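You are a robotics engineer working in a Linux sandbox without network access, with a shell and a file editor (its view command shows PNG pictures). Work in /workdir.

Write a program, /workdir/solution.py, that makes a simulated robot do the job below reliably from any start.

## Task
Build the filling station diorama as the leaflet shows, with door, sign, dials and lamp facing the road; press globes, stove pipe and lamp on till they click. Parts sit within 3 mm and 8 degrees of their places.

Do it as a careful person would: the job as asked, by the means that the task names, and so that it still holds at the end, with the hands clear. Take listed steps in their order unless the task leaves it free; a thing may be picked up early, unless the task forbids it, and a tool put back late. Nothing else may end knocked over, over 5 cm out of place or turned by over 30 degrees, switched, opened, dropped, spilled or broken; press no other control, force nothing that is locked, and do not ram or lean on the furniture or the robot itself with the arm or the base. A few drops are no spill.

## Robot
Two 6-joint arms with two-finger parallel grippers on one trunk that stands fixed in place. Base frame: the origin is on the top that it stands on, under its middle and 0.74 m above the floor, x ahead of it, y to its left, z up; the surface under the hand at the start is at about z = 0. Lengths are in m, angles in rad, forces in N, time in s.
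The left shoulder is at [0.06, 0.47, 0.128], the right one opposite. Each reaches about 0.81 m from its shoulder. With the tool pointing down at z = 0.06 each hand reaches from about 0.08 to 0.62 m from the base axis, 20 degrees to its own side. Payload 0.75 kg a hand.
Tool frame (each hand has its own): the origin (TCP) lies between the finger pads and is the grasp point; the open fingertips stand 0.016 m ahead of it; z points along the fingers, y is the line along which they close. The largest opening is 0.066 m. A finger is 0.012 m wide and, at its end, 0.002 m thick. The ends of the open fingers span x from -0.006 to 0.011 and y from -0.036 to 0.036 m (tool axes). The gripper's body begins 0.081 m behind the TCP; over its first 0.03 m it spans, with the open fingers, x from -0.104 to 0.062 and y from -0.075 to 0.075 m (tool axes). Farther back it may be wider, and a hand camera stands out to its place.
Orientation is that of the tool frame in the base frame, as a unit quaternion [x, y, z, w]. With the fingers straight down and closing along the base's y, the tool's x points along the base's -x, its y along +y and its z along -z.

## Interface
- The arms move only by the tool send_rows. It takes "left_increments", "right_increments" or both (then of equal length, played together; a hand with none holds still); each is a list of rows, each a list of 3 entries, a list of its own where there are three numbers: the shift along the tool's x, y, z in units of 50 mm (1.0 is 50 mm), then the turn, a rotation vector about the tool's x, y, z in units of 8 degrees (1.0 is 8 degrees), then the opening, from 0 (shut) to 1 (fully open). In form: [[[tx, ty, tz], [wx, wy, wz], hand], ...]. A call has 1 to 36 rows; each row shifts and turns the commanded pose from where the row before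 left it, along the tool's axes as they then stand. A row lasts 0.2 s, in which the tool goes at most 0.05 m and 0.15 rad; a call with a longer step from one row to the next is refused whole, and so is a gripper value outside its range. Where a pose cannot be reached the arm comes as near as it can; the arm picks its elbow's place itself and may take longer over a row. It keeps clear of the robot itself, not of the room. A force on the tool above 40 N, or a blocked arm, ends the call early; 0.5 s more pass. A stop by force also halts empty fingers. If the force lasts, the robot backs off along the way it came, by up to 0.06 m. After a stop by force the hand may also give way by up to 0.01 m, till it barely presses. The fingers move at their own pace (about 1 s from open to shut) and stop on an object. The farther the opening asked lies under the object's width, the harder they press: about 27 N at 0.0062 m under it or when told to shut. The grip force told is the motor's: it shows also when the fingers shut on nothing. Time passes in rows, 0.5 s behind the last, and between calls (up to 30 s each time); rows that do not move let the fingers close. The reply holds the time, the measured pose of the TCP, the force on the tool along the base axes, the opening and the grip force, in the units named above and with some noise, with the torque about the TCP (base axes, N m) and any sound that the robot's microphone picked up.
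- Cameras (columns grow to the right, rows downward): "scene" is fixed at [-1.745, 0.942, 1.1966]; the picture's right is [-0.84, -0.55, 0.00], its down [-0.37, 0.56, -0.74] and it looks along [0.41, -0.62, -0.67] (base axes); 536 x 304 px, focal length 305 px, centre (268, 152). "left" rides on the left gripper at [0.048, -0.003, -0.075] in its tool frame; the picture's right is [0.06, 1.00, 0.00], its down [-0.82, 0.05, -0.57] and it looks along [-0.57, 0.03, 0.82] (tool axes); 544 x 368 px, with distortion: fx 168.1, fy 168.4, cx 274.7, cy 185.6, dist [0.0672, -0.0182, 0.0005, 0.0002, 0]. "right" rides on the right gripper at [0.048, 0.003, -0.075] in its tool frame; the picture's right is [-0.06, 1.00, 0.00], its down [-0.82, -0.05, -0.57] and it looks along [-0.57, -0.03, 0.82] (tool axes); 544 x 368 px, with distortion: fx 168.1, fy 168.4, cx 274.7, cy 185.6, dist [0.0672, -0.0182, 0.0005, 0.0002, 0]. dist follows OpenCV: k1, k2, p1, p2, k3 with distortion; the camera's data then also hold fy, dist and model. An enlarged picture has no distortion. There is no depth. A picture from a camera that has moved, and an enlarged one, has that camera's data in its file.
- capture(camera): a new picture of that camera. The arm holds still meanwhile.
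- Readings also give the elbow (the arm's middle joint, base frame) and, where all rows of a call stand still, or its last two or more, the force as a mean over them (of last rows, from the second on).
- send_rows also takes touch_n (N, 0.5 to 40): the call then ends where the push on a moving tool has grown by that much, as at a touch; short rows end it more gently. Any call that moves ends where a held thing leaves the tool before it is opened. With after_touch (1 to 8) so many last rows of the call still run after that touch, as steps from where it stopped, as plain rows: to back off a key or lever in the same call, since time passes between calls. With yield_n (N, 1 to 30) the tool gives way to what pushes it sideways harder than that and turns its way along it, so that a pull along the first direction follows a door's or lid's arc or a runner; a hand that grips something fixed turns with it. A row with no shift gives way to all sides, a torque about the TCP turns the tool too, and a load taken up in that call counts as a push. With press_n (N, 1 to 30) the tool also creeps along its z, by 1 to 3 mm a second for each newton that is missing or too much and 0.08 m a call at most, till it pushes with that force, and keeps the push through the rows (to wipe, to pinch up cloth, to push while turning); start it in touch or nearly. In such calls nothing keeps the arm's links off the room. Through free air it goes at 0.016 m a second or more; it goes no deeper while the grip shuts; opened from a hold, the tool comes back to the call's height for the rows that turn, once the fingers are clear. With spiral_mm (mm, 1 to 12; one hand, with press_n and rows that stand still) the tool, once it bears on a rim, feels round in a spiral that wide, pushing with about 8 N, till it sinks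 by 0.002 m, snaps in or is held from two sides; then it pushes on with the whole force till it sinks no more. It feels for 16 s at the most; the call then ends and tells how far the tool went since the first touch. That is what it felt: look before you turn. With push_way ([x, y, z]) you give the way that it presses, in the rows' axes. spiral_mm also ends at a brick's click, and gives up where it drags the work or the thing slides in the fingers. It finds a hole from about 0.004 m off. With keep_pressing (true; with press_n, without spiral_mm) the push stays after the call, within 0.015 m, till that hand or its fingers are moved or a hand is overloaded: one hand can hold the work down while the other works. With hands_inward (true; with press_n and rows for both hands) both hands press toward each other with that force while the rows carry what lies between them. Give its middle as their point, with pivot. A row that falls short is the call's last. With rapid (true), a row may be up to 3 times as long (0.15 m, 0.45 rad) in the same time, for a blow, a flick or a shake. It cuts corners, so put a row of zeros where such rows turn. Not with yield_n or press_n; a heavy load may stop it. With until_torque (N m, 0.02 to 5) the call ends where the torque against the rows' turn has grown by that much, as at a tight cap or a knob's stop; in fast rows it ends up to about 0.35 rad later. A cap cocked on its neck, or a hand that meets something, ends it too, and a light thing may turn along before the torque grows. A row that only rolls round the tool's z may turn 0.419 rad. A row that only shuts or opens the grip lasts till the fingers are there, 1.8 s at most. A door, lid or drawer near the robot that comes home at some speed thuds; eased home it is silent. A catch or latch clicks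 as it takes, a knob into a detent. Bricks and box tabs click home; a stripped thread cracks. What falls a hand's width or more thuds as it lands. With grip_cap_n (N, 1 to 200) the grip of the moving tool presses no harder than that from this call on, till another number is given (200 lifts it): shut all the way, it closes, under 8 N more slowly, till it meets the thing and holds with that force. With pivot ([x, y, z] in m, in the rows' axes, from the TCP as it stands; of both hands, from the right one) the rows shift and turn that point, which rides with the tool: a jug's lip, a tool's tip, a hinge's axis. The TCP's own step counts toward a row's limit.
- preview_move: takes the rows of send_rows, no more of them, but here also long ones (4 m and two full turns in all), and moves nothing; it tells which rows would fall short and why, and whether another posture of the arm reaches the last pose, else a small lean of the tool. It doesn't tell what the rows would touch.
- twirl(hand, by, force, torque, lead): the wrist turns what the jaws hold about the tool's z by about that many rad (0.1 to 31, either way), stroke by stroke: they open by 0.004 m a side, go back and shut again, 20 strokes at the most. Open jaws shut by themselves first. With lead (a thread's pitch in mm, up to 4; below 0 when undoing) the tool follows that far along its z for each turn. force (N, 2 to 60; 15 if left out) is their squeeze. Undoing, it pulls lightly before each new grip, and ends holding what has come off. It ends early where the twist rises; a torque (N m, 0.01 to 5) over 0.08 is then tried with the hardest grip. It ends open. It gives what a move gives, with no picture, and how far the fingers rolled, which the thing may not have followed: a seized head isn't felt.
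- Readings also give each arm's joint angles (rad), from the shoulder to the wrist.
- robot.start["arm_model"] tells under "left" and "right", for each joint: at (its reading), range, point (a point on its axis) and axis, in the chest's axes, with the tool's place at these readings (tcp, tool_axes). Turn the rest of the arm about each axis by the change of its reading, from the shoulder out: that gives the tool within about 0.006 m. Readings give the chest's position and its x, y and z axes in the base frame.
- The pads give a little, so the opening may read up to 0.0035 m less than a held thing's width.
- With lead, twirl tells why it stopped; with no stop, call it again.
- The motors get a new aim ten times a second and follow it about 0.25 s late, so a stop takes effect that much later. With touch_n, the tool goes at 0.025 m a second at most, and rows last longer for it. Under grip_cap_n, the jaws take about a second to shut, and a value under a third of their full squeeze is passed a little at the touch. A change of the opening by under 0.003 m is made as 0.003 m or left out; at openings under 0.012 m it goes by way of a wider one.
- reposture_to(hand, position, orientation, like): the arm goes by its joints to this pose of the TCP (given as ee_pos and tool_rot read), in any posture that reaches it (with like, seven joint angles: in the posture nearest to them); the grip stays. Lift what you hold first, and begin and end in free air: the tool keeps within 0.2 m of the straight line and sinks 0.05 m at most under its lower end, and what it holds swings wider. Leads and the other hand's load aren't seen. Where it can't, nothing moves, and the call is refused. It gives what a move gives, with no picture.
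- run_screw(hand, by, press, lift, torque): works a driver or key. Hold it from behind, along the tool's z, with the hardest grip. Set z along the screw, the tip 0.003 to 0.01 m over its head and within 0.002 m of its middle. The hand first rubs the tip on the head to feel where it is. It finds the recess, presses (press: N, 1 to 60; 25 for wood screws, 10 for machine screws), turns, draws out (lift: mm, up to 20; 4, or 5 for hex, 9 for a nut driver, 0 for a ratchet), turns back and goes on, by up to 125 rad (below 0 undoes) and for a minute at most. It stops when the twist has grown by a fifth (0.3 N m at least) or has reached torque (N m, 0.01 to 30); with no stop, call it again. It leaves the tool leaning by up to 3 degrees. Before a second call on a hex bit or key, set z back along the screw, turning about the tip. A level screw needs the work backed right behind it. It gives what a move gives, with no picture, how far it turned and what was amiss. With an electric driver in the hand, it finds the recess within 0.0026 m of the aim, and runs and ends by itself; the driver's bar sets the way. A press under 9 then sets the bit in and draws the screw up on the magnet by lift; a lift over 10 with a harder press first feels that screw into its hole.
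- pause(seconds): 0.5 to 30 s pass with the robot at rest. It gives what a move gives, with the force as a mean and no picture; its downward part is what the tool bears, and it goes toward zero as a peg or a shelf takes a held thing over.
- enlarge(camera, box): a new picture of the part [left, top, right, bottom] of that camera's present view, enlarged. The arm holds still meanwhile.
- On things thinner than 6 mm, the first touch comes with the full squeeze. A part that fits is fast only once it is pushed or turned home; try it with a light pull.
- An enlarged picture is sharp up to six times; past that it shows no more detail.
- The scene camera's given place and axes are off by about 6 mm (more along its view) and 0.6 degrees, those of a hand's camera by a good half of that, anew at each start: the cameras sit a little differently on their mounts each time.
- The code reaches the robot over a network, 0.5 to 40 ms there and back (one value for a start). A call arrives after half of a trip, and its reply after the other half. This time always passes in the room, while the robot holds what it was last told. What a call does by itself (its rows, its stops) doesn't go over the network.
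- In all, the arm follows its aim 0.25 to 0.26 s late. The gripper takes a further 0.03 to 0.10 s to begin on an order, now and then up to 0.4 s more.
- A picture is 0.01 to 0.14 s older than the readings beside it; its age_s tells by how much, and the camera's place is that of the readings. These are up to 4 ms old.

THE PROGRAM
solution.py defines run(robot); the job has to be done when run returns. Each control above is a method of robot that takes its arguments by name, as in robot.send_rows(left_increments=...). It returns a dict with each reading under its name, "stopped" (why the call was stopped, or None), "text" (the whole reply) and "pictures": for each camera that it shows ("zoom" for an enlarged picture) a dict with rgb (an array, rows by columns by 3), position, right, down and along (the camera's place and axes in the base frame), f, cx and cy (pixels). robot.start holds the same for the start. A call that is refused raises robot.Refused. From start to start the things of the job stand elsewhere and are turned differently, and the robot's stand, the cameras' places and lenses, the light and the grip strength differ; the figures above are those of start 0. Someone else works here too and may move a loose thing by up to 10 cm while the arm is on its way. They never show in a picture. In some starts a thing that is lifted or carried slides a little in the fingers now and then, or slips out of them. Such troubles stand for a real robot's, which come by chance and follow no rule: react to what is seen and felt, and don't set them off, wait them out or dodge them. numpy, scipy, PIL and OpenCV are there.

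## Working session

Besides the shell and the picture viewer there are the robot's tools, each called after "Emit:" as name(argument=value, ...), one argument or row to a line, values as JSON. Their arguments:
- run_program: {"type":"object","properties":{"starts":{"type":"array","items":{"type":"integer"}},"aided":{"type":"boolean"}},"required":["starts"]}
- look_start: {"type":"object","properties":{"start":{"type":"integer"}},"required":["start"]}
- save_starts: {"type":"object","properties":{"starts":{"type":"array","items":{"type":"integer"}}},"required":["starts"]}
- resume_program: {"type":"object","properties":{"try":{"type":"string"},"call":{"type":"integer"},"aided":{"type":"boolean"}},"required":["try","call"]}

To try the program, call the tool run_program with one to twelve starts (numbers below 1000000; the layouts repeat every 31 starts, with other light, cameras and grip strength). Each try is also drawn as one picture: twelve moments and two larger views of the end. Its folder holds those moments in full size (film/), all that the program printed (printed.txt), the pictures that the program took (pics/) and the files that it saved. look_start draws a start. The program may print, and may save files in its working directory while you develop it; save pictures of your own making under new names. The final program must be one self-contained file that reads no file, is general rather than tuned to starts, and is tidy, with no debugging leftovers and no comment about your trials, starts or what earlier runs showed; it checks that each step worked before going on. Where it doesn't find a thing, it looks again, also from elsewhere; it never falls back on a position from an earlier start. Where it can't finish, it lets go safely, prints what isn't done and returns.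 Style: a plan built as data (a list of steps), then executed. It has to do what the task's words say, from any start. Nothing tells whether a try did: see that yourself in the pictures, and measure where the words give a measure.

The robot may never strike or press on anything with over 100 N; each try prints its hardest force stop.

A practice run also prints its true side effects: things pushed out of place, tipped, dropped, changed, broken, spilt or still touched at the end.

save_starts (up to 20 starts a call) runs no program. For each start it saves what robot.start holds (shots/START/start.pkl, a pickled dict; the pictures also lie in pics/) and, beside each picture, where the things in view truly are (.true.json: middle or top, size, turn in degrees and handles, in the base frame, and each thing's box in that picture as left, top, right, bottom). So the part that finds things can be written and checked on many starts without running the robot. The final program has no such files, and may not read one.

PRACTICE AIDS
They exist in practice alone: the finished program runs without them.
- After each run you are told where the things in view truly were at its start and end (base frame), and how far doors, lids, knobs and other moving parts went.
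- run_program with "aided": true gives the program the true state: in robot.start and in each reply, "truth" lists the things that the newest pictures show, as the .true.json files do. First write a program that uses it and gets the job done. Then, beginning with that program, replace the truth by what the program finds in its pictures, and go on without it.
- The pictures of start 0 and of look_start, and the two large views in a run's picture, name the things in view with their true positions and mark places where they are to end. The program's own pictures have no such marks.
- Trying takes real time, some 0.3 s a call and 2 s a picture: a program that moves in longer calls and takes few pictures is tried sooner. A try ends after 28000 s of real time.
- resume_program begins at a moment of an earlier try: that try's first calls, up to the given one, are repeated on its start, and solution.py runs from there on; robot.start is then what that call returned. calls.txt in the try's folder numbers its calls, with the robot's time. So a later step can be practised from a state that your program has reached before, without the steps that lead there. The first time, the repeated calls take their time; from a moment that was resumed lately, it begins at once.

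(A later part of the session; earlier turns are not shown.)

```bash
cd /workdir && cat src/60_survey.py src/65_grasp.py src/70_handle.py
```

```text
# ---------------------------------------------------------------- finding the base and the parts

TABLE_AREA = np.array([[0.08, -0.58], [0.62, 0.55]])
CLEAR_FIND = 0.44
LOOSE_DOUBT = spread(2 * MM, 5.0)


def station_kind():
    """The board with the base on it, for telling roughly where both are."""
    top = 9 + 16
    return Kind(Model([box(390, 150, (0, 9), "mat"), box(140, (-80, 100), (9, top), "paving"),
                       decal("+z", top, (138, (-79, -60)), "road"), decal("+z", top, ((-113, -17), (21, 82)), "floor"),
                       decal("+z", top, ((-1, 138), (38, 99)), "grass")]), [UPRIGHT], 1)


def find_station(room, views):
    """Finds board and base in the first views; from then on the arms are measured against the board."""
    points, normals, paints, _ = skin(station_kind().model, 900)
    points, paints = points[normals[:, 2] > 0.9], paints[normals[:, 2] > 0.9]
    kinds, which, counts = np.unique(paints, return_inverse=True, return_counts=True)
    weights = (counts ** -0.5)[which]
    clues = [Clues(view, [room.table]) for view in views]
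    maps = [cv2.blur(np.stack([likeness(c.tones, k) - 0.25 for k in kinds], -1), (3, 3)) for c in clues]
    rng = np.random.default_rng(0)
    places = rng.uniform([0.2, -0.3, -np.pi], [0.55, 0.3, np.pi], (6000, 3))
    for jitter in (1.0, 0.6, 0.3, 0.15, 0.07, 0.0):
        poses = frame(Rotation.from_euler("z", places[:, 2:]).as_matrix(), np.c_[places[:, :2], 0 * places[:, 0]])
        values = 0
        for c, evidence in zip(clues, maps):
            v, u, seen = c.look_up(apply(poses, points))
            values = values + (evidence[v, u, which] * seen) @ weights
        keep = np.argsort(-values)[:20]
        places = np.repeat(places[keep], 40, 0) + rng.normal(size=(800, 3)) * jitter * [0.025, 0.025, 0.15]
    pose = poses[keep[0]] @ shift(z=9 * MM)
    room.board.put(None, pose, spread([0.02, 0.02, 0], [0, 0, 4]))
    room.base.put(room.board, pose @ shift(y=0.01), spread([3 * MM, 3 * MM, 0.1 * MM], [0.05, 0.05, 1]))
    for view in views:
        room.observe(view, room.board, [room.base], noise=spread(1.5 * MM, 0.5))


def set_out(room):
    """Finds board and base in the first pictures, and returns those."""
    views = [room.view(arm, arm.lens) for arm in room.arms.values()]
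    for view in views:
        room.calibrate(view)
    find_station(room, views)
    for view in views:
        view.balance(room.bodies())
        room.orient(view)
    room.board.put(None, room.board.pose, np.zeros((6, 6)))
    for arm in room.arms.values():
        arm.loosen_mount()
    room.bounds = [Body(keep_out_model(), room.board.pose), Body(trunk_model(), np.eye(4))]
    return views


def overlook(room, arm, pose):
    """The whole view from a pose, and enlargements of the ground before the fingers."""
    room.travel(arm, pose)
    room.look(arm)
    views = []
    for half in ([0, 0, 290, 196], [254, 0, 544, 196]):
        views.append(room.enlarge(arm, half))
        room.orient(views[-1])
    return views


def scan(room, inward):
    """Views of the whole table: each hand's camera sees its half, strip by strip."""
    views, middle = [], room.board.middle
    for arm in room.arms.values():
        y = middle[1] + np.sign(SHOULDER[arm.hand][1]) * (0.27 - inward)
        for x, tilt in ((middle[0] + 0.06, 6), (middle[0] + 0.11, 16), (middle[0] - 0.02, 0), (0.19, 0)):
            views += overlook(room, arm, frame(leaning(0, tilt * DEG, 0)[0], [x, y, 0.19]))
        room.park(arm)
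        views.append(room.look(arm))
    return views


def lay(room, part, pose, doubt=(1.5 * MM, 3.0)):
    """Notes that a part lies loose at a pose."""
    shifts, turns = doubt
    part.put(room.board, pose, spread([shifts, shifts, 0.6 * MM], [1.0, 1.0, turns]) * (4 if part.kind.ball else 1))
    part.found, part.placed = True, False
    part.rack = Body(part.kind.rack, pose) if part.kind.racked else None


def setting(room, part):
    """What to look for of a loose part, the bodies round it, and the ground that it may lie on."""
    kind = part.kind.in_rack if part.kind.racked else part.kind
    return kind, room.bodies([part, part.rack]) + room.bounds, Relief([room.board, room.base])


def area_round(point, reach):
    return point[:2] + np.array([[-reach], [reach]])


def seek(room, part, views, area):
    """Looks for a part in some views, within an area. Places where it was sought in vain count less."""
    part.found, part.rack, part.odds = False, None, 0.0
    kind, known, ground = setting(room, part)
    clues = [Clues(view, known) for view in views]
    finds = search(kind, clues, known, ground, area, 3 + 5 * kind.ball + len(part.refuted))
    merits = [f.merit - 0.25 * sum(norm(apply(f.pose, part.centre) - place) < 0.015 for place in part.refuted) for f in finds]
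    part.merit = max(merits, default=0.0)
    if part.merit > 0.3:
        lay(room, part, finds[np.argmax(merits)].pose)
        for c in best_clues(part.model, part.pose, clues, 5 * bool(part.kind.printed)):
            part.weigh(by_sides(part.kind, examine(kind, part.pose, c, known, ground).pose, c.view, known))


def take_stock(room, views=()):
    """Scans the table, from other places if need be, till every loose part has shown clearly."""
    for inward in (0.0, 0.1, -0.07):
        unsure = [p for p in room.parts if not p.placed and not (p.found and p.merit > CLEAR_FIND)]
        if unsure:
            views = [*views, *scan(room, inward)]
        for part in unsure:
            part.found, part.rack = False, None
        for part in sorted(unsure, key=lambda p: list(KINDS).index(p.step.kind)):
            seek(room, part, views, TABLE_AREA)


def look_for(room, part):
    """Looks for a part round the place where it last was, then all over the table."""
    if part.parent:
        place = part.middle
        arm = min(room.arms.values(), key=lambda a: norm(SHOULDER[a.hand] - place))
        way = place - SHOULDER[arm.hand]
        views, arm.asked = [], WIDEST
        for swerve in (-0.5, 0.5):
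            rot = leaning(np.arctan2(way[1], way[0]) + swerve, 10 * DEG, 0)[0]
            poses = [frame(rot, np.r_[place[:2], height] + 0.02 * rot[:, 0]) for height in (0.15, 0.19, 0.24)]
            views += overlook(room, arm, room.vantage(arm, poses, part, LOOSE_DOUBT))
        seek(room, part, views, area_round(place, 0.14))
    if part.merit <= CLEAR_FIND or not part.found:
        take_stock(room)
    return part.found


# ---------------------------------------------------------------- choosing grasps and regrasps

JAW_MARGIN = 4.5 * MM
REGRASP_COST = 9.0


class Grasps:
    """All grasps of a kind of part, as tool poses in its frame: [grasp, way round the part]."""

    def __init__(self, kind):
        points, rows = np.concatenate([skin(kind.model, 900)[0], kind.model.points]), []
        for (axis, point, dislike, slide), side, angle in product(kind.holds, (1, -1), np.arange(0, 360, 6) * DEG):
            way = spin(axis * angle) @ (X if axis is Z else -Z)
            rot = np.c_[np.cross(side * axis, way), side * axis, way]
            across = np.array(point) * MM + np.outer(np.arange(-WIDEST / 2, WIDEST / 2, MM / 2), axis)
            nominal = np.sum(clearance([Body(kind.model, np.eye(4))], across) < 0) * MM / 2
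            for depth in (6 * MM, 9 * MM, 12 * MM):
                contact = np.array([FINGER_MIDDLE, 0, depth])
                pose = frame(rot, np.array(point) * MM - rot @ contact)
                local = apply(inv(pose), points)
                back = FINGER_TIP - local[:, 2]
                low, high = finger_span(back)
                half = np.abs(local[:, 1])
                swept = (back > -MM) & (local[:, 0] > low) & (local[:, 0] < high) & (half < WIDEST / 2)
                at_pads = swept & (back < FINGER_TIP - depth + 4 * MM)
                width = 2 * half[at_pads].max(initial=0)
                bulge = np.max((half - FINGER_LEAN * back)[swept], initial=0) - width / 2
                opening = 2 * (half[swept].max(initial=0) + JAW_MARGIN)
                if (bulge < 0.8 * MM and width < nominal + 3 * MM and opening < WIDEST
                        and clearance([Body(HOUSING, pose)], points).min() > 4 * MM):
                    rows.append((pose, contact, width, opening, dislike + depth / (10 * MM), slide * MM))
        poses, self.contacts, self.widths, self.openings, self.dislikes, self.slides = map(np.array, zip(*rows))
        self.poses = kind.ways_round @ poses[:, None]


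grasps_of = lru_cache(None)(Grasps)


def grasp_costs(arm, kind, pose, relief, rise, seated=False):
    """How awkward each grasp of a part at that pose is for an arm that has to rise from there."""
    grasps = grasps_of(kind)
    tools = pose @ grasps.poses
    costs = np.full(tools.shape[:2], np.inf)
    tilt, cant = np.arccos(np.clip(-tools[..., 2, 2], -1, 1)), np.abs(tools[..., 2, 1])
    number, way = np.nonzero((tilt < 73 * DEG) & (cant < 0.4))
    tools = tools[number, way]
    raised = shift(z=rise) @ tools
    tools[:, 2, 3] += seated * grasps.slides[number]
    spare = np.minimum(arm.reaches(tools), arm.reaches(np.array([raised, tools @ shift(z=-0.04)])).min(0) + 0.05)
    number, way, tools, spare = (x[spare > 0] for x in (number, way, tools, spare))
    stages = (0, grasps.widths), (0, grasps.openings), (-0.022, grasps.openings), (-0.045, grasps.openings)
    room = np.min([(relief.room(apply(tools @ shift(z=back), hull(w[number]))) - HULL_NEEDS).min(1) for back, w in stages], 0)
    jac = forward(arm.hand, joints(arm.hand, tools))[1]
    give = np.linalg.norm((jac[:, :3] / STIFFNESS) @ jac[:, 2, :, None], axis=(1, 2))
    cost = (grasps.dislikes[number] + (tilt[number, way] / (40 * DEG)) ** 2 + 30 * cant[number, way] ** 2
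            + 0.06 / (spare + 0.03) + 4 * MM / (np.maximum(room, 0) + MM) + give / (1.5 * MM))
    costs[number, way] = np.where(room >= 0, cost, np.inf)
    return costs


def free_spots(room, relief, radius):
    """Level places with room round them: before the base and on either side of it."""
    places = lattice(TABLE_AREA + [[0.06, 0.1], [-0.06, -0.1]], 0.01)
    disc = lattice([[-1, -1], [1.01, 1.01]], 0.1)
    disc = disc[np.linalg.norm(disc, axis=1) <= 1]
    ground = relief.under(places)
    level = np.ptp(relief.under(places[:, None] + (radius + 4 * MM) * disc), axis=1) < 0.5 * MM
    free = relief.under(places[:, None] + (radius + 0.035) * disc).max(1) < ground + 12 * MM
    spots = np.c_[places, ground][level & free & (ground < 0.012)]
    wished = apply(room.base.pose, np.array([[0, -0.14, 0], [-0.21, -0.05, 0], [0.21, -0.05, 0]]))
    cost = np.linalg.norm(spots[:, None, :2] - wished[:, :2], axis=2) + 0.04 * (spots[:, 2:] < 4 * MM)
    return spots[np.unique(cost.argmin(0))] if len(spots) else spots


def way_stations(room, kind, relief):
    """Poses in which a part may be set down to be gripped anew, and how much each is disliked."""
    model, flat, poses, dislikes = kind.model, Relief([]), [], []
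    spots = [] if kind.racked else free_spots(room, relief, model.radius)
    for number, rest in enumerate(kind.rests):
        lying = settle(model, frame(rest, 0.3 * X - rest @ model.middle), flat)
        lying = shift(*-apply(lying, model.middle)[:2]) @ lying
        turns = 1 if kind.turns == 0 and abs(rest[2, 2]) > 0.9 else 12
        for spot, k in product(spots, range(turns)):
            poses.append(shift(*spot) @ turn(Z, 2 * np.pi * k / turns) @ lying)
            dislikes.append((number > 0) * (3.0 if kind.turns == 0 else 0.5) + 20 * max(model.high[2] * rest[2, 2] - 0.06, 0))
    return poses, np.array(dislikes)


@dataclass
class Move:
    """One carry: the grasp's number, the tool in the part's frame, and the part's first and last pose."""
    arm: Arm
    number: int
    grasp: np.ndarray
    origin: np.ndarray
    goal: np.ndarray
    final: bool
    cost: float
    failures: int = 0


def plan_move(room, part):
    """The first carry on the best way to a part's seat."""
    kind, relief, arms = part.kind, room.relief([part]), list(room.arms.values())
    grasps = grasps_of(kind)

    def costs_at(pose, rise=0.03, seated=False):
        return np.array([grasp_costs(arm, kind, pose, relief, rise, seated) for arm in arms])

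    first = costs_at(part.pose, part.rise) + part.mishaps
    goals, there, beyond = [part.seat], costs_at(part.seat, part.step.depth * MM + 0.015, True)[None], np.zeros(1)
    if np.min(first.min(-1) + there[0].min(-1)) > REGRASP_COST + 6:
        stations, dislikes = way_stations(room, kind, relief)
        goals += stations
        there = np.array([there[0]] + [costs_at(pose) for pose in stations])
        best, beyond = there.min(-1), np.r_[0, np.full(len(stations), np.inf)]
        for _ in range(3):
            onward = (best + beyond[:, None, None]).min(0)
            beyond[1:] = (best[1:] + onward).min((1, 2)) + REGRASP_COST + dislikes
    total = first.min(-1) + there.min(-1) + beyond[:, None, None]
    goal, hand, number = np.unravel_index(total.argmin(), total.shape)
    if total.min() == np.inf:
        raise Setback(f"no way to grip and carry the {part.name}")
    grasp, release = (grasps.poses[number, costs.argmin()] for costs in (first[hand, number], there[goal, hand, number]))
    return Move(arms[hand], number, grasp, part.pose, goals[goal] @ release @ inv(grasp), goal == 0, total.min())


def shun(room, part):
    """Makes the grasp last chosen for a part, and those like it, less attractive."""
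    unlike = np.linalg.norm(grasps_of(part.kind).poses - part.move.grasp, axis=(2, 3))
    same_arm = np.array([arm is part.move.arm for arm in room.arms.values()])
    part.mishaps = part.mishaps + 2.5 * same_arm[:, None, None] * np.exp(-(unlike / 0.4) ** 2)


# ---------------------------------------------------------------- taking a part and putting it down

def apart(kind, pose, other):
    """How far any point of a part moves between two poses, at the best way round."""
    points = skin(kind.model)[0]
    return np.linalg.norm(apply(pose @ kind.ways_round, points) - apply(other, points), axis=2).max(1).min()


def lose(part, reason):
    part.found, part.rack = False, None
    raise Setback(f"the {part.name} {reason}")


def reversed_in(room, part, view):
    """Looks at a part's telling sides. Tells whether it turns out to be the other way round than believed."""
    return part.weigh(by_sides(part.kind, part.pose, view, room.bodies([part, part.rack])))


def confirm(room, part, views):
    """Weighs how a part is believed to lie against other ways, in close views. Tells whether the belief stands."""
    if part.parent is part.host:
        if not room.regain(views[-1], part, LOOSE_DOUBT).support:
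            lose(part, "is not where it was put")
        return True
    kind, known, ground = setting(room, part)
    clues = [Clues(view, known) for view in views]
    rivals = [part.pose] + [f.pose for f in search(kind, clues[-1:], known, ground, area_round(part.middle, 0.025), 1)]
    finds = [[examine(kind, pose, c, known, ground) for c in clues] for pose in rivals]
    merits = np.array([np.mean([f.merit for f in row]) for row in finds]) + 0.06 * (np.arange(len(rivals)) == 0)
    best = finds[merits.argmax()][-1]
    if merits.max() < 0.46 or best.shape < 0.5:
        part.refuted.append(part.middle)
        lose(part, "is not where it was thought to be")
    pose = min(best.pose @ part.kind.look_alikes, key=lambda pose: norm(pose - part.pose))
    stands = apart(part.kind, pose, part.pose) < 10 * MM
    lay(room, part, pose)
    part.merit, part.odds = merits.max(), part.odds * stands
    room.observe(views[-1], part)
    return not reversed_in(room, part, views[-1]) and stands


def approach(room, part):
    """Chooses a grasp, and looks at the part from beside the way in and from that way itself."""
    for _ in range(4):
        move = part.move = plan_move(room, part)
        arm, tool = move.arm, part.pose @ move.grasp
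        arm.asked = grasps_of(part.kind).openings[move.number]
        beside = [shift(z=up) @ tool @ shift(x, y, -0.06) for up, x, y in product((0.01, 0.04, 0.08), (0, -0.04), (0.045, -0.045))]
        room.travel(arm, room.vantage(arm, beside, part, LOOSE_DOUBT))
        views = [room.look(arm, corners(part.model, part.pose, 0.022))]
        if confirm(room, part, views):
            room.travel(arm, part.pose @ move.grasp @ shift(z=-0.05))
            if confirm(room, part, views + [room.look(arm, corners(part.model, part.pose, 0.022))]):
                return
    raise Setback(f"it is not clear how the {part.name} lies")


def grasp(room, part):
    """Goes in from before a part and shuts the fingers on it."""
    move, grasps = part.move, grasps_of(part.kind)
    arm = move.arm
    arm.glide(part.pose @ move.grasp @ shift(z=-0.022))
    if not room.observe(room.snap(arm, corners(part.model, part.pose, 0.012)), part, least=0.2).support:
        raise Setback(f"the {part.name} does not show before the fingers")
    tool = part.pose @ move.grasp
    arm.close_in(tool @ shift(z=-0.018), 1.2 * MM)
    arm.glide(tool, 0.008)
    arm.close_in(tool, MM, tries=2)
    move.origin = part.pose
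    arm.grip(0.0)
    if not -4.5 * MM < arm.opening - grasps.widths[move.number] < 2.5 * MM:
        raise Setback(f"the fingers did not close on the {part.name} as they should")
    contact = grasps.contacts[move.number]
    off = gap(inv(arm.pose) @ move.origin, inv(move.grasp), contact) * [1, 0, 1, part.kind.ball, 1, part.kind.ball]
    part.put(arm, arm.pose @ nudge(off, contact) @ inv(move.grasp), np.zeros((6, 6)))
    part.loosen(in_hand_doubt(part))
    arm.held = part


def pick(room, part):
    approach(room, part)
    arm, rise = part.move.arm, part.rise
    grasp(room, part)
    arm.glide(shift(z=rise) @ arm.pose, 0.008)
    check_hold(room, part, room.snap(arm, corners(part.model, part.pose, 0.012)))


def in_hand_doubt(part, shifts=0.6 * MM, swivel=2.0):
    """How far a part may have moved between the pads."""
    lever = carry(apply(part.local, part.centre) - grasps_of(part.kind).contacts[part.move.number])
    turns = [2 * swivel] * 3 if part.kind.ball else [1.5, swivel, 0.7]
    roll = np.r_[0, 0, 0, part.local[:3, 2] * part.kind.rolls * DEG]
    return lever @ spread([shifts, 0.3 * MM, shifts], turns) @ lever.T + np.outer(roll, roll)


def holds(arm):
    """Whether the fingers still stand as wide as what they took."""
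    width = grasps_of(arm.held.kind).widths[arm.held.move.number]
    return arm.opening > max(0.5 * width, 2 * MM)


def check_hold(room, part, view):
    """Makes sure that a part is still in the fingers, and sees how it sits there. Tells whether it showed."""
    move = part.move
    if not holds(move.arm):
        raise Setback(f"the {part.name} has left the fingers")
    shown = room.regain(view, part, in_hand_doubt(part, 4 * MM, 10.0)).support > 0
    if shown and reversed_in(room, part, view):
        move.goal = move.origin = move.origin @ part.kind.reverse
        move.final = False
        raise Setback(f"the {part.name} is held the wrong way round")
    return shown


def release(room, part, host):
    arm = part.move.arm
    arm.bear(np.zeros(3), part.middle, arm.q)
    pose = part.pose
    arm.grip(grasps_of(part.kind).openings[part.move.number])
    arm.held = None
    part.put(host, pose, spread(0.7 * MM, 1.5))
    arm.glide(arm.pose @ shift(z=-0.04), 0.012)


def set_down(room, part):
    """Puts a part on the table, or back in its rack."""
    arm, goal, rng = part.move.arm, part.move.goal, np.random.default_rng(0)
    room.travel(arm, shift(z=0.025) @ goal @ inv(part.local))
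    room.look(arm)
    with suppress(Setback):
        check_hold(room, part, room.snap(arm, corners(part.model, part.pose, 0.012)))
    for attempt in range(6):
        tool = shift(*rng.normal(size=2) * attempt * 0.2 * MM) @ part.move.goal @ inv(part.local)
        arm.close_in(shift(z=4 * MM + 0.01 * part.kind.racked) @ tool, 0.7 * MM)
        arm.follow(arm.straight(shift(z=-1.5 * MM) @ tool, 0.002))
        if not part.kind.racked or part.pose[2, 3] < goal[2, 3] + 5 * MM:
            break
    release(room, part, room.board)
    lay(room, part, settle(part.model, part.pose, Relief([room.board, room.base])))
```

```bash
cd /workdir && cat src/75_insert.py src/80_job.py src/90_plan.py; cat debug.py x4.py st.py t20.py
```

```text
# ---------------------------------------------------------------- putting a part in its place

BASE_CREEP = spread([0.3 * MM, 0.3 * MM, 0], [0, 0, 0.1])


class Insertion:
    """A held part on its way down onto its seat."""

    def __init__(self, room, part):
        self.room, self.part, self.arm = room, part, part.move.arm
        self.depth, self.slide = part.step.depth * MM, grasps_of(part.kind).slides[part.move.number]
        self.way_round = min(part.kind.ways_round, key=lambda way: norm(part.seat @ way - part.move.goal))
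        self.clicks = room.clicks

    def tool(self, height, aside=np.zeros(3)):
        """The tool's pose with the part at a height over its seat, and off it by (x, y, turn)."""
        return (self.part.seat @ shift(aside[0], aside[1], height) @ turn(Z, aside[2]) @ self.way_round
                @ inv(self.part.local))

    @property
    def offset(self):
        """The part's step from its seat, in the seat's axes."""
        return gap(inv(self.part.seat) @ self.part.pose, self.way_round, np.zeros(3))

    def watch(self, arm):
        """Measures the held part against its seat with one hand's camera. Tells whether both showed."""
        part, room = self.part, self.room
        place = part.seat @ shift(z=self.depth / 2)
        view = room.look(arm, np.concatenate([corners(part.model, part.pose, 0.01), corners(part.model, place, 0.015)]))
        seat_shows = view.oriented if part.host is room.base else room.observe(view, part.host).support > 0
        return check_hold(room, part, view) and seat_shows

    def watch_with_both(self):
        if not sum(self.watch(arm) for arm in (self.room.other(self.arm), self.arm)):
            raise Setback(f"the {self.part.name} does not show over its place")

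    def still_fits(self):
        """Whether the hand can bring the part home as that now sits in the fingers."""
        part, tool = self.part, self.tool(self.slide)
        if apart(part.kind, part.local, inv(part.move.grasp)) < 4 * MM:
            return True
        fingers_room = self.room.relief().room(apply(tool, hull(self.arm.opening + 2 * JAW_MARGIN)))
        return self.arm.reaches(tool) > -0.08 and fingers_room.min() >= 0

    def line_up(self):
        arm, room, part = self.arm, self.room, self.part
        room.travel(arm, self.tool(self.depth + 0.025))
        part.loosen(in_hand_doubt(part, MM))
        room.look(arm)
        self.watch(arm)
        room.stand_by(room.other(arm), part, 4 * room.belief.relative(part, part.host, part.middle)[1])
        self.watch(room.other(arm))
        if not self.still_fits():
            part.move.failures += 1
            raise Setback(f"the {part.name} has slid too far in the fingers")
        arm.glide(self.tool(self.depth + 6 * MM), 0.008)
        part.loosen(in_hand_doubt(part) / 8)
        self.watch_with_both()

    def peck(self, aside):
        """Lowers the part a little way. Tells whether it went in."""
        arm = self.arm
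        arm.close_in(self.tool(self.depth + 2.5 * MM, aside), 0.6 * MM, self.part.pose[:3, 3], 4)
        arm.follow(arm.straight(self.tool(self.depth - 4.5 * MM, aside), 0.003))
        return self.offset[2] < self.depth - 2 * MM

    def slide_home(self):
        """Lowers the part the rest of the way. Tells whether it got there."""
        arm = self.arm
        for _ in range(4):
            before = self.offset
            arm.follow(arm.straight(self.tool(self.slide - 3 * MM, before[[0, 1, 5]]), 0.008))
            if self.offset[2] < self.slide + 0.8 * MM or self.offset[2] > before[2] - 0.5 * MM:
                break
        enough = self.slide + (2.0 + self.part.step.clicks) * MM
        if self.offset[2] > enough:
            self.look_again()
        return self.offset[2] < enough

    def look_again(self):
        self.arm.bear(np.zeros(3), self.part.middle, self.arm.q)
        self.part.loosen(in_hand_doubt(self.part, MM))
        self.room.base.loosen(BASE_CREEP)
        self.watch_with_both()

    def enter(self):
        rng = np.random.default_rng(self.room.belief.cov.size + self.part.move.failures)
        for attempt in range(12):
            if self.peck(rng.normal(size=3) * min(attempt, 6) * [0.12 * MM, 0.12 * MM, 0.08 * DEG]) and self.slide_home():
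                return
            if attempt % 4 == 3:
                self.arm.glide(self.tool(self.depth + 4 * MM))
                self.look_again()
        raise Setback(f"the {self.part.name} does not go in")

    def press(self):
        """Presses harder and harder till the part clicks."""
        posture, start = self.arm.q, self.part.pose[:3, 3]
        for force in range(6, 25, 3):
            if self.room.clicks > self.clicks or norm(self.part.pose[:3, 3] - start) > 5 * MM:
                break
            self.arm.bear(-force * self.part.seat[:3, 2], start, posture)
        if self.room.clicks == self.clicks:
            self.arm.bear(np.zeros(3), start, posture)
            raise Setback(f"the {self.part.name} did not click")

    def check(self):
        """Looks whether the part that was let go sits in its place."""
        room, part, self.way_round = self.room, self.part, np.eye(4)
        part.put(part.host, part.seat, spread([0.5 * MM, 0.5 * MM, 0.4 * MM], [0.7, 0.7, 2.0]))
        room.base.loosen(BASE_CREEP)
        for arm in room.other(self.arm), self.arm:
            view = room.look(arm, corners(part.model, part.pose, 0.02))
            found = room.observe(view, part) if part.step.clicks else room.regain(view, part, spread([2 * MM, 2 * MM, 4 * MM], 4.0))
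            if found.shape > CLEAR_SHAPE:
                reversed_in(room, part, view)
                break
        if not found.support and not part.step.clicks:
            lose(part, "does not show in its place")
        if norm(self.offset[:3]) > 2.5 * MM or norm(self.offset[3:]) > 7 * DEG:
            raise Setback(f"the {part.name} does not sit right")


def insert(room, part):
    job = Insertion(room, part)
    job.line_up()
    job.enter()
    if part.step.clicks:
        job.press()
    release(room, part, part.host)
    job.check()
    part.placed = True


# ---------------------------------------------------------------- carrying out a step

def recover(room, part):
    """Brings hand and part to a state from which the step can go on."""
    move = part.move
    if move is None:
        return
    arm = move.arm
    move.failures += 1
    if arm.held and holds(arm):
        if move.failures > 1:
            move.goal, move.final = move.origin, False
            shun(room, part)
        seated = norm((part.pose - part.seat)[:2, 3]) < 0.01
        arm.glide(shift(z=max(seated * (part.seat[2, 3] + part.step.depth * MM - part.pose[2, 3]), 0) + 0.015) @ arm.pose, 0.01)
        return
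    if arm.held:
        part.put(room.board, part.pose, np.zeros((6, 6)))
        arm.held, part.found, part.rack = None, False, None
    else:
        shun(room, part)
    part.move = None
    arm.grip(max(arm.asked, grasps_of(part.kind).openings[move.number]))
    arm.glide(arm.pose @ shift(z=-0.03), 0.012)


def install(room, part):
    """Brings one part to its seat, by way of other places and grasps if need be."""
    setbacks = 0
    while not part.placed and setbacks < 7:
        try:
            if not isinstance(part.parent, Arm):
                if not part.found and not look_for(room, part):
                    print(f"The {part.name} is nowhere to be seen.")
                    return
                pick(room, part)
            (insert if part.move.final else set_down)(room, part)
            setbacks += 0.5
        except Setback as setback:
            print(f"Setback: {setback}.")
            setbacks += 1
            with suppress(Setback):
                recover(room, part)


def stand_clear(room):
    """Puts back what a hand still holds, and takes both hands away."""
    for arm in room.arms.values():
        if arm.held:
            arm.held.move.goal = arm.held.move.origin
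            with suppress(Setback):
                set_down(room, arm.held)
    for arm in room.arms.values():
        with suppress(Setback):
            room.park(arm)


# ---------------------------------------------------------------- the job, in the leaflet's order

PLAN = [
    Step("counter", "counter", "base", (-65.05, 44.1, 16.1), 8),
    Step("left side wall", "side", "base", (-115.2, 41.3, 16.1), 75, turn=90),
    Step("right side wall", "side", "base", (-15.0, 41.3, 16.1), 75, turn=90),
    Step("back wall", "back", "base", (-65.1, 72.35, 16.1), 75),
    Step("shop front", "front", "base", (-65.1, 10.3, 16.1), 75),
    Step("roof", "roof", "base", (-65.1, 41.3, 92.1), 7),
    Step("stove pipe", "pipe", "roof", (40.0, 20.05, 9.1), 8, clicks=True),
    Step("sign", "sign", "roof", (0, -30.85, 9.1), 7.7),
    Step("oil drum", "drum", "base", (31.95, 46.2, 16.1), 8),
    Step("fence", "fence", "base", (80.1, 75.4, 16.1), 9),
    Step("pump island", "island", "base", (55.05, -45.9, 16.1), 8),
    Step("red pump", "red pump", "pump island", (-23, 0, 10.8), 9),
    Step("yellow pump", "yellow pump", "pump island", (23, 0, 10.8), 9),
    Step("lamp", "lamp", "base", (118.0, 21.75, 16.1), 9, clicks=True),
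    Step("red pump's globe", "globe", "red pump", (0, 0, 53.8), 7, clicks=True),
    Step("yellow pump's globe", "globe", "yellow pump", (0, 0, 53.8), 7, clicks=True),
]


def run(robot):
    room = Room(robot)
    for step in PLAN:
        room.parts.append(Part(room, step))
    try:
        take_stock(room, set_out(room))
        for part in room.parts:
            install(room, part)
            if not part.placed:
                break
    except Setback as setback:
        print(f"Setback: {setback}.")
    stand_clear(room)
    missing = [part.name for part in room.parts if not part.placed]
    print(f"Not done: {', '.join(missing)}." if missing else "The filling station is built.")
import pickle as _pickle, time as _time, os as _os, sys as _sys, io as _io
np.set_printoptions(precision=2,suppress=True,linewidth=200)
U6=np.r_[[1000]*3,[180/np.pi]*3]
_print=print; _out=open('dbg.txt','a')
def print(*a,**k): _print(*a,**k,file=_out,flush=True)
class Recorder:
    def __init__(s,robot,n=0):
        s.r,s.start,s.Refused,s.n=robot,robot.start,robot.Refused,n; s.f=open('log.pkl','wb'); s.spent={}; s.last=robot.start
        s.note('start',dict(robot.start))
    def note(s,*a): _pickle.dump((s.n,)+a,s.f); s.f.flush()
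    def __getattr__(s,name):
        if name.startswith('__'): raise AttributeError(name)
        def call(**kw):
            t=_time.time(); s.n+=1
            reply=getattr(s.r,name)(**kw); e=s.spent.setdefault(name,[0,0]); e[0]+=1; e[1]+=_time.time()-t
            s.note('call',name,kw,dict(reply)); s.last={**s.last,**reply}
            if reply.get('stopped'): print('   STOPPED',s.n,name,reply['stopped'])
            if name=='send_rows' and any(w in reply['text'] for w in('ound','click','thud','hear')): print('   SOUND',s.n,reply.get('heard'))
            return reply
        return call
def _wrap(cls,name):
    def deco(f):
        old=getattr(cls,name); setattr(cls,name,lambda *a,**k:f(old,*a,**k)); return f
    return deco
def _name(room,t): return 'base' if t is room.base else 'board' if t is room.board else getattr(t,'name','?')
VERBOSE=[1]
@_wrap(Room,'observe')
def _(old,room,view,thing,*a,**k):
    f=old(room,view,thing,*a,**k); about=view.arm.pose[:3,3] if thing in(room.base,room.board) else thing.middle
    if not hasattr(view,'n'): view.n=room.robot.n
    if VERBOSE[0]: print('    obs',view.n,view.arm.hand[0],'f%d'%view.f,_name(room,thing),'sup %.2f sh %.2f n %d'%(f.support,f.shape,f.count),'step',(gap(f.move,np.eye(4),about)*U6).round(1))
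    room.robot.note('view',view.n,view.arm.hand,view.pose,view.arm.pose,view.arm.opening,view.gain,{'board':room.board.pose,'base':room.base.pose,**{p.name:p.pose for p in room.parts if p.found}},_name(room,thing),f.support)
    return f
def _t(room): return '%d t%.0f'%(room.robot.n,room.robot.last['time'])
def _desc(T): return 'tilt %2.0f az %4.0f cam %s'%(np.degrees(np.arccos(-T[2,2])),np.degrees(np.arctan2(T[1,2],T[0,2])),'up' if T[2,0]>0 else 'lo')
def _wrapf(name):
    def deco(f):
        old=globals()[name]; globals()[name]=lambda *a,**k:f(old,*a,**k); return f
    return deco
@_wrapf('plan_move')
def _(old,room,part,*a,**k):
    m=old(room,part,*a,**k); g=grasps_of(part.kind)
    print('  plan',_t(room),part.name,m.arm.hand,'%.1f'%m.cost,_desc(part.pose@m.grasp),'>',_desc(m.goal@m.grasp),'final' if m.final else 'station',(apply(m.grasp,g.contacts[m.number])*1e3).round(),'w%.0f d%.0f'%(g.widths[m.number]*1e3,g.contacts[m.number][2]*1e3)); return m
@_wrapf('search')
def _(old,kind,*a,**k):
    F=old(kind,*a,**k)
    print('  search',_cur[0],' | '.join(f'{(apply(f.pose,kind.model.middle)*1e3).round()} up{f.pose[2,2]:.1f} e{f.edges:.2f} c{f.colour:.2f}' for f in F)); return F
_cur=['']; _ex=[]
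@_wrapf('setting')
def _(old,room,part): _cur[0]='%d %s'%(room.robot.n,part.name); return old(room,part)
@_wrapf('examine')
def _(old,kind,pose,clues,*a,**k):
    f=old(kind,pose,clues,*a,**k)
    if _sys._getframe(2).f_code.co_name in('confirm','<listcomp>'): _ex.append('%.2f/%.2f/%.2f'%(f.edges,f.colour,f.shape))
    return f
@_wrapf('confirm')
def _(old,room,part,views):
    _ex.clear(); p=part.pose
    try: r=old(room,part,views); return r
    finally: print('  confirm',_t(room),part.name,' '.join(_ex),'moved',(gap(part.pose,p,part.middle)*U6).round(1))
@_wrap(Room,'regain')
def _(old,room,view,thing,*a,**k):
    p=thing.pose; f=old(room,view,thing,*a,**k); print('  regain',_t(room),_name(room,thing),'sup %.2f sh %.2f n %d'%(f.support,f.shape,f.count),'moved',(gap(thing.pose,p,thing.middle)*U6).round(1)); return f
@_wrap(Part,'weigh')
def _(old,p,e):
    r=old(p,e)
    if e: print('  weigh',p.name,'%.2f -> %.2f'%(e,p.odds),'REVERSED' if r else '')
    return r
@_wrap(Room,'stand_by')
def _(old,room,arm,t,d):
    old(room,arm,t,d); w=arm.pose[:3,3]-t.middle; print('  stand_by',_t(room),arm.hand,'az %.0f out %.0f up %.0f'%(np.degrees(np.arctan2(w[1],w[0])),norm(w[:2])*1e3,w[2]*1e3))
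@_wrapf('seek')
def _(old,room,part,*a): old(room,part,*a); print('  seek',_t(room),part.name,'%.2f'%part.merit,(part.middle*1e3).round())
@_wrap(Arm,'loosen')
def _(old,arm,*a): print('  LOOSEN',_t(arm.room),arm.hand); old(arm,*a)
@_wrapf('install')
def _(old,room,part):
    print('STEP',_t(room),'cpu %.0f'%_time.process_time(),part.name); save_state(room); old(room,part)
    if not part.placed: print('FAILED',part.name)
@_wrap(Arm,'grip')
def _(old,arm,w,**k):
    p=arm.pose; r=old(arm,w,**k); print('  grip',_t(arm.room),'%.1f -> %.1f'%(w*1e3,arm.opening*1e3),'F',arm.room.robot.last[arm.hand+'_grasp_force'],'moved',(gap(inv(p)@arm.pose,np.eye(4),np.zeros(3))*U6).round(1)); return r
@_wrap(Arm,'bear')
def _(old,arm,f,*a,**k):
    p=arm.pose; r=old(arm,f,*a,**k); print('  bear',_t(arm.room),f.round(),'read',arm.force,'moved',(gap(arm.pose,p,p[:3,3])*U6).round(1),{k:v for k,v in r.items() if not k.startswith(('left','right','chest','text','pict','time','stopp'))}); return r
@_wrap(Arm,'follow')
def _(old,arm,path,**k):
    r=old(arm,path,**k)
    if VERBOSE[0] and len(path)<12:
        e=arm.place_at(path[-1]); p=arm.place_at(arm.q); print('    mv',_t(arm.room),len(path),'off',(gap(p,e,e[:3,3])*U6).round(1),'F',arm.force)
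    return r
for _n in ('peck','slide_home','watch','press','check'):
    def _f(old,job,*a,_n=_n,**k):
      r='X'
      try: r=old(job,*a,**k); return r
      finally:
        jac,cov=job.room.belief.relative(job.part,job.part.host,job.part.pose[:3,3])
        print('  '+_n,_t(job.room),r,'offset',(job.offset*U6).round(1),'sd',(np.sqrt(np.diag(cov))*U6).round(2) if _n=='watch' else '')
    _wrap(Insertion,_n)(_f)
def _things(room): return [room.board,room.base]+[t for a in room.arms.values() for t in (a.camera,a.jaws)]+room.parts
def save_state(room):
    T=_things(room); S=dict(cov=room.belief.cov,local=[t.local for t in T],
      parts=[(p.name,p.found,p.placed,T.index(p.parent) if p.parent in T else None,p.rack and p.rack.pose) for p in room.parts],odds=[p.odds for p in room.parts],
      arms=[{k:getattr(a,k) for k in('errors','mount','lead','parked','asked','q','lens')} for a in room.arms.values()])
    _os.makedirs('ck',exist_ok=True); _pickle.dump(S,open(f'ck/{room.robot.n}.pkl','wb'))
def load_state(robot,path):
    S=_pickle.load(open(path,'rb')); robot.start=dict(robot.start,pictures={h:a['lens'] for h,a in zip(HANDS,S['arms'])}); room=Room(robot)
    for s in PLAN: room.parts.append(Part(room,s))
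    T=_things(room); by={r[0]:r for r in S['parts']}
    for p in room.parts: p.merit=1.; _,p.found,p.placed,k,r=by[p.name]; p.parent=None if k is None else T[k]; p.rack=None if r is None else Body(p.kind.rack,r)
    for p,o in zip(room.parts,S.get('odds',[])): p.odds=o
    for t,l in zip(T,S['local']): t.local=l
    room.base.parent=room.board; room.belief.cov=S['cov']
    for a,d in zip(room.arms.values(),S['arms']): a.__dict__.update(d); a.read(robot.start)
    room.bounds=[Body(keep_out_model(),room.board.pose),Body(trunk_model(),np.eye(4))]
    return room
def run(robot):
    import traceback
    robot=Recorder(robot); room=Room(robot); VERBOSE[0]=0
    for s in PLAN: room.parts.append(Part(room,s))
    try:
        take_stock(room,set_out(room)); VERBOSE[0]=1
        for part in room.parts:
            if part.host is room.base or part.host.placed: install(room,part)
            if not part.placed: stand_clear(room)
    except Exception: print(traceback.format_exc())
    stand_clear(room); print('END',_t(room),'cpu %.0f'%_time.process_time(),robot.spent)
    _print('missing',[p.name for p in room.parts if not p.placed])
"offline: room=state('015_0',call)"
from rp import *
import lib
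_src=open('/workdir/debug.py').read(); _g=dict(vars(lib),_pickle=pickle)
exec(_src[_src.index('def _things'):],_g)
class Stub:
    class Refused(Exception): pass
def state(run,n):
    run=run.replace('_','_start'); r=Stub(); last={}
    for x in records(run):
        if x[0]>n: break
        if x[1]=='start': last=dict(x[2])
        if x[1]=='call': last.update(x[4])
    r.start=last; return _g['load_state'](r,f'/workdir/runs/{run}/ck/{n}.pkl')
def why(room,p,pose,seated=False,rise=.03):
    g=grasps_of(p.kind); rel=room.relief([p])
    for arm in room.arms.values():
        T=(pose@g.poses); ok=(np.arccos(np.clip(-T[...,2,2],-1,1))<73*DEG)&(abs(T[...,2,1])<.4); num,_=np.nonzero(ok); T=T[ok]
        r0=arm.reaches(T); rm=(rel.room(apply(T,hull(g.openings[num])))-HULL_NEEDS).min(1); c=grasp_costs(arm,p.kind,pose,rel,rise,seated)
        print(' ',arm.hand,'attitude',len(T),'reach',(r0>0).sum(),'max %.2f'%r0.max(),'room',(rm>=0).sum(),'both',((r0>0)&(rm>=0)).sum(),'final',np.isfinite(c).sum())
if __name__=='__main__':
  for a in sys.argv[1:]:
    run,n,name=a.split(':'); room=state(run,int(n)); p=next(p for p in room.parts if name in p.name)
    print(a,(p.middle*1e3).round(),'axis',p.pose[:3,2].round(2),'board',(room.board.middle*1e3).round()); why(room,p,p.pose); why(room,p,p.seat,True,p.step.depth*MM+.015)
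"offline planner test on true layouts (lying parts: random yaw)"
from rp import *
def world(st,rng):
    r=Replay('011_start1'); room=Room(r); B=true_board(st)
    room.board.put(None,B,np.zeros((6,6))); room.base.put(room.board,B@shift(y=.01),np.zeros((6,6)))
    room.bounds=[Body(keep_out_model(),B)]+[Body(plinth_model(),shift(*p[:2])) for p in SHOULDER.values()]
    T=truth(st); G=Relief([room.board,room.base])
    for s in PLAN:
        p=Part(room,s); room.parts.append(p); t=[x for x in T if x['name']==TN[s.kind]]
        if not t: continue
        t=t[0]; T.remove(t); K=p.kind
        if t.get('tilt',0)<30: rot=spin(Z*t['yaw']*DEG)
        else: rot=spin(Z*rng.uniform(0,7))@K.rests[rng.integers(1,len(K.rests)-(s.kind in('globe','counter')))]
        pose=frame(rot,t['centre']-rot@K.model.middle)
        p.put(room.board,pose if K.racked else settle(K.model,pose,G),np.zeros((6,6))); p.found=True
        if K.racked: p.rack=Body(K.rack,pose)
    return room
def desc(T): return 'tilt %2.0f az %4.0f cam %s'%(np.degrees(np.arccos(-T[2,2])),np.degrees(np.arctan2(T[1,2],T[0,2])),'up' if T[2,0]>0 else 'lo')
if __name__=='__main__':
  for st in eval(sys.argv[1]):
    room=world(st,np.random.default_rng(st)); out=[]
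    for p in room.parts:
        if p.found:
          s=''; t=time.time()
          for k in range(4):
            try: m=plan_move(room,p)
            except Setback as e: s+=' FAIL'; break
            s+=f' {m.arm.hand[0]}{m.cost:.1f}'+(f' [{desc(p.pose@m.grasp)} > {desc(m.goal@m.grasp)} up{m.goal[2,2]:.0f}]' if len(sys.argv)>2 else '')
            p.put(room.board,m.goal,np.zeros((6,6)))
            if m.final: break
          if len(sys.argv)>2: print(p.name.ljust(20),s,'%.1fs'%(time.time()-t))
          out.append(p.name[:5]+s)
        p.put(p.host,p.seat,np.zeros((6,6))); p.placed=p.found=True
    if len(sys.argv)==2: print(st,'|'.join(o for o in out if 'FAIL' in o or o.count('.')>1 or float((re.findall(r'\d+\.\d',o) or [0])[0])>11))
```

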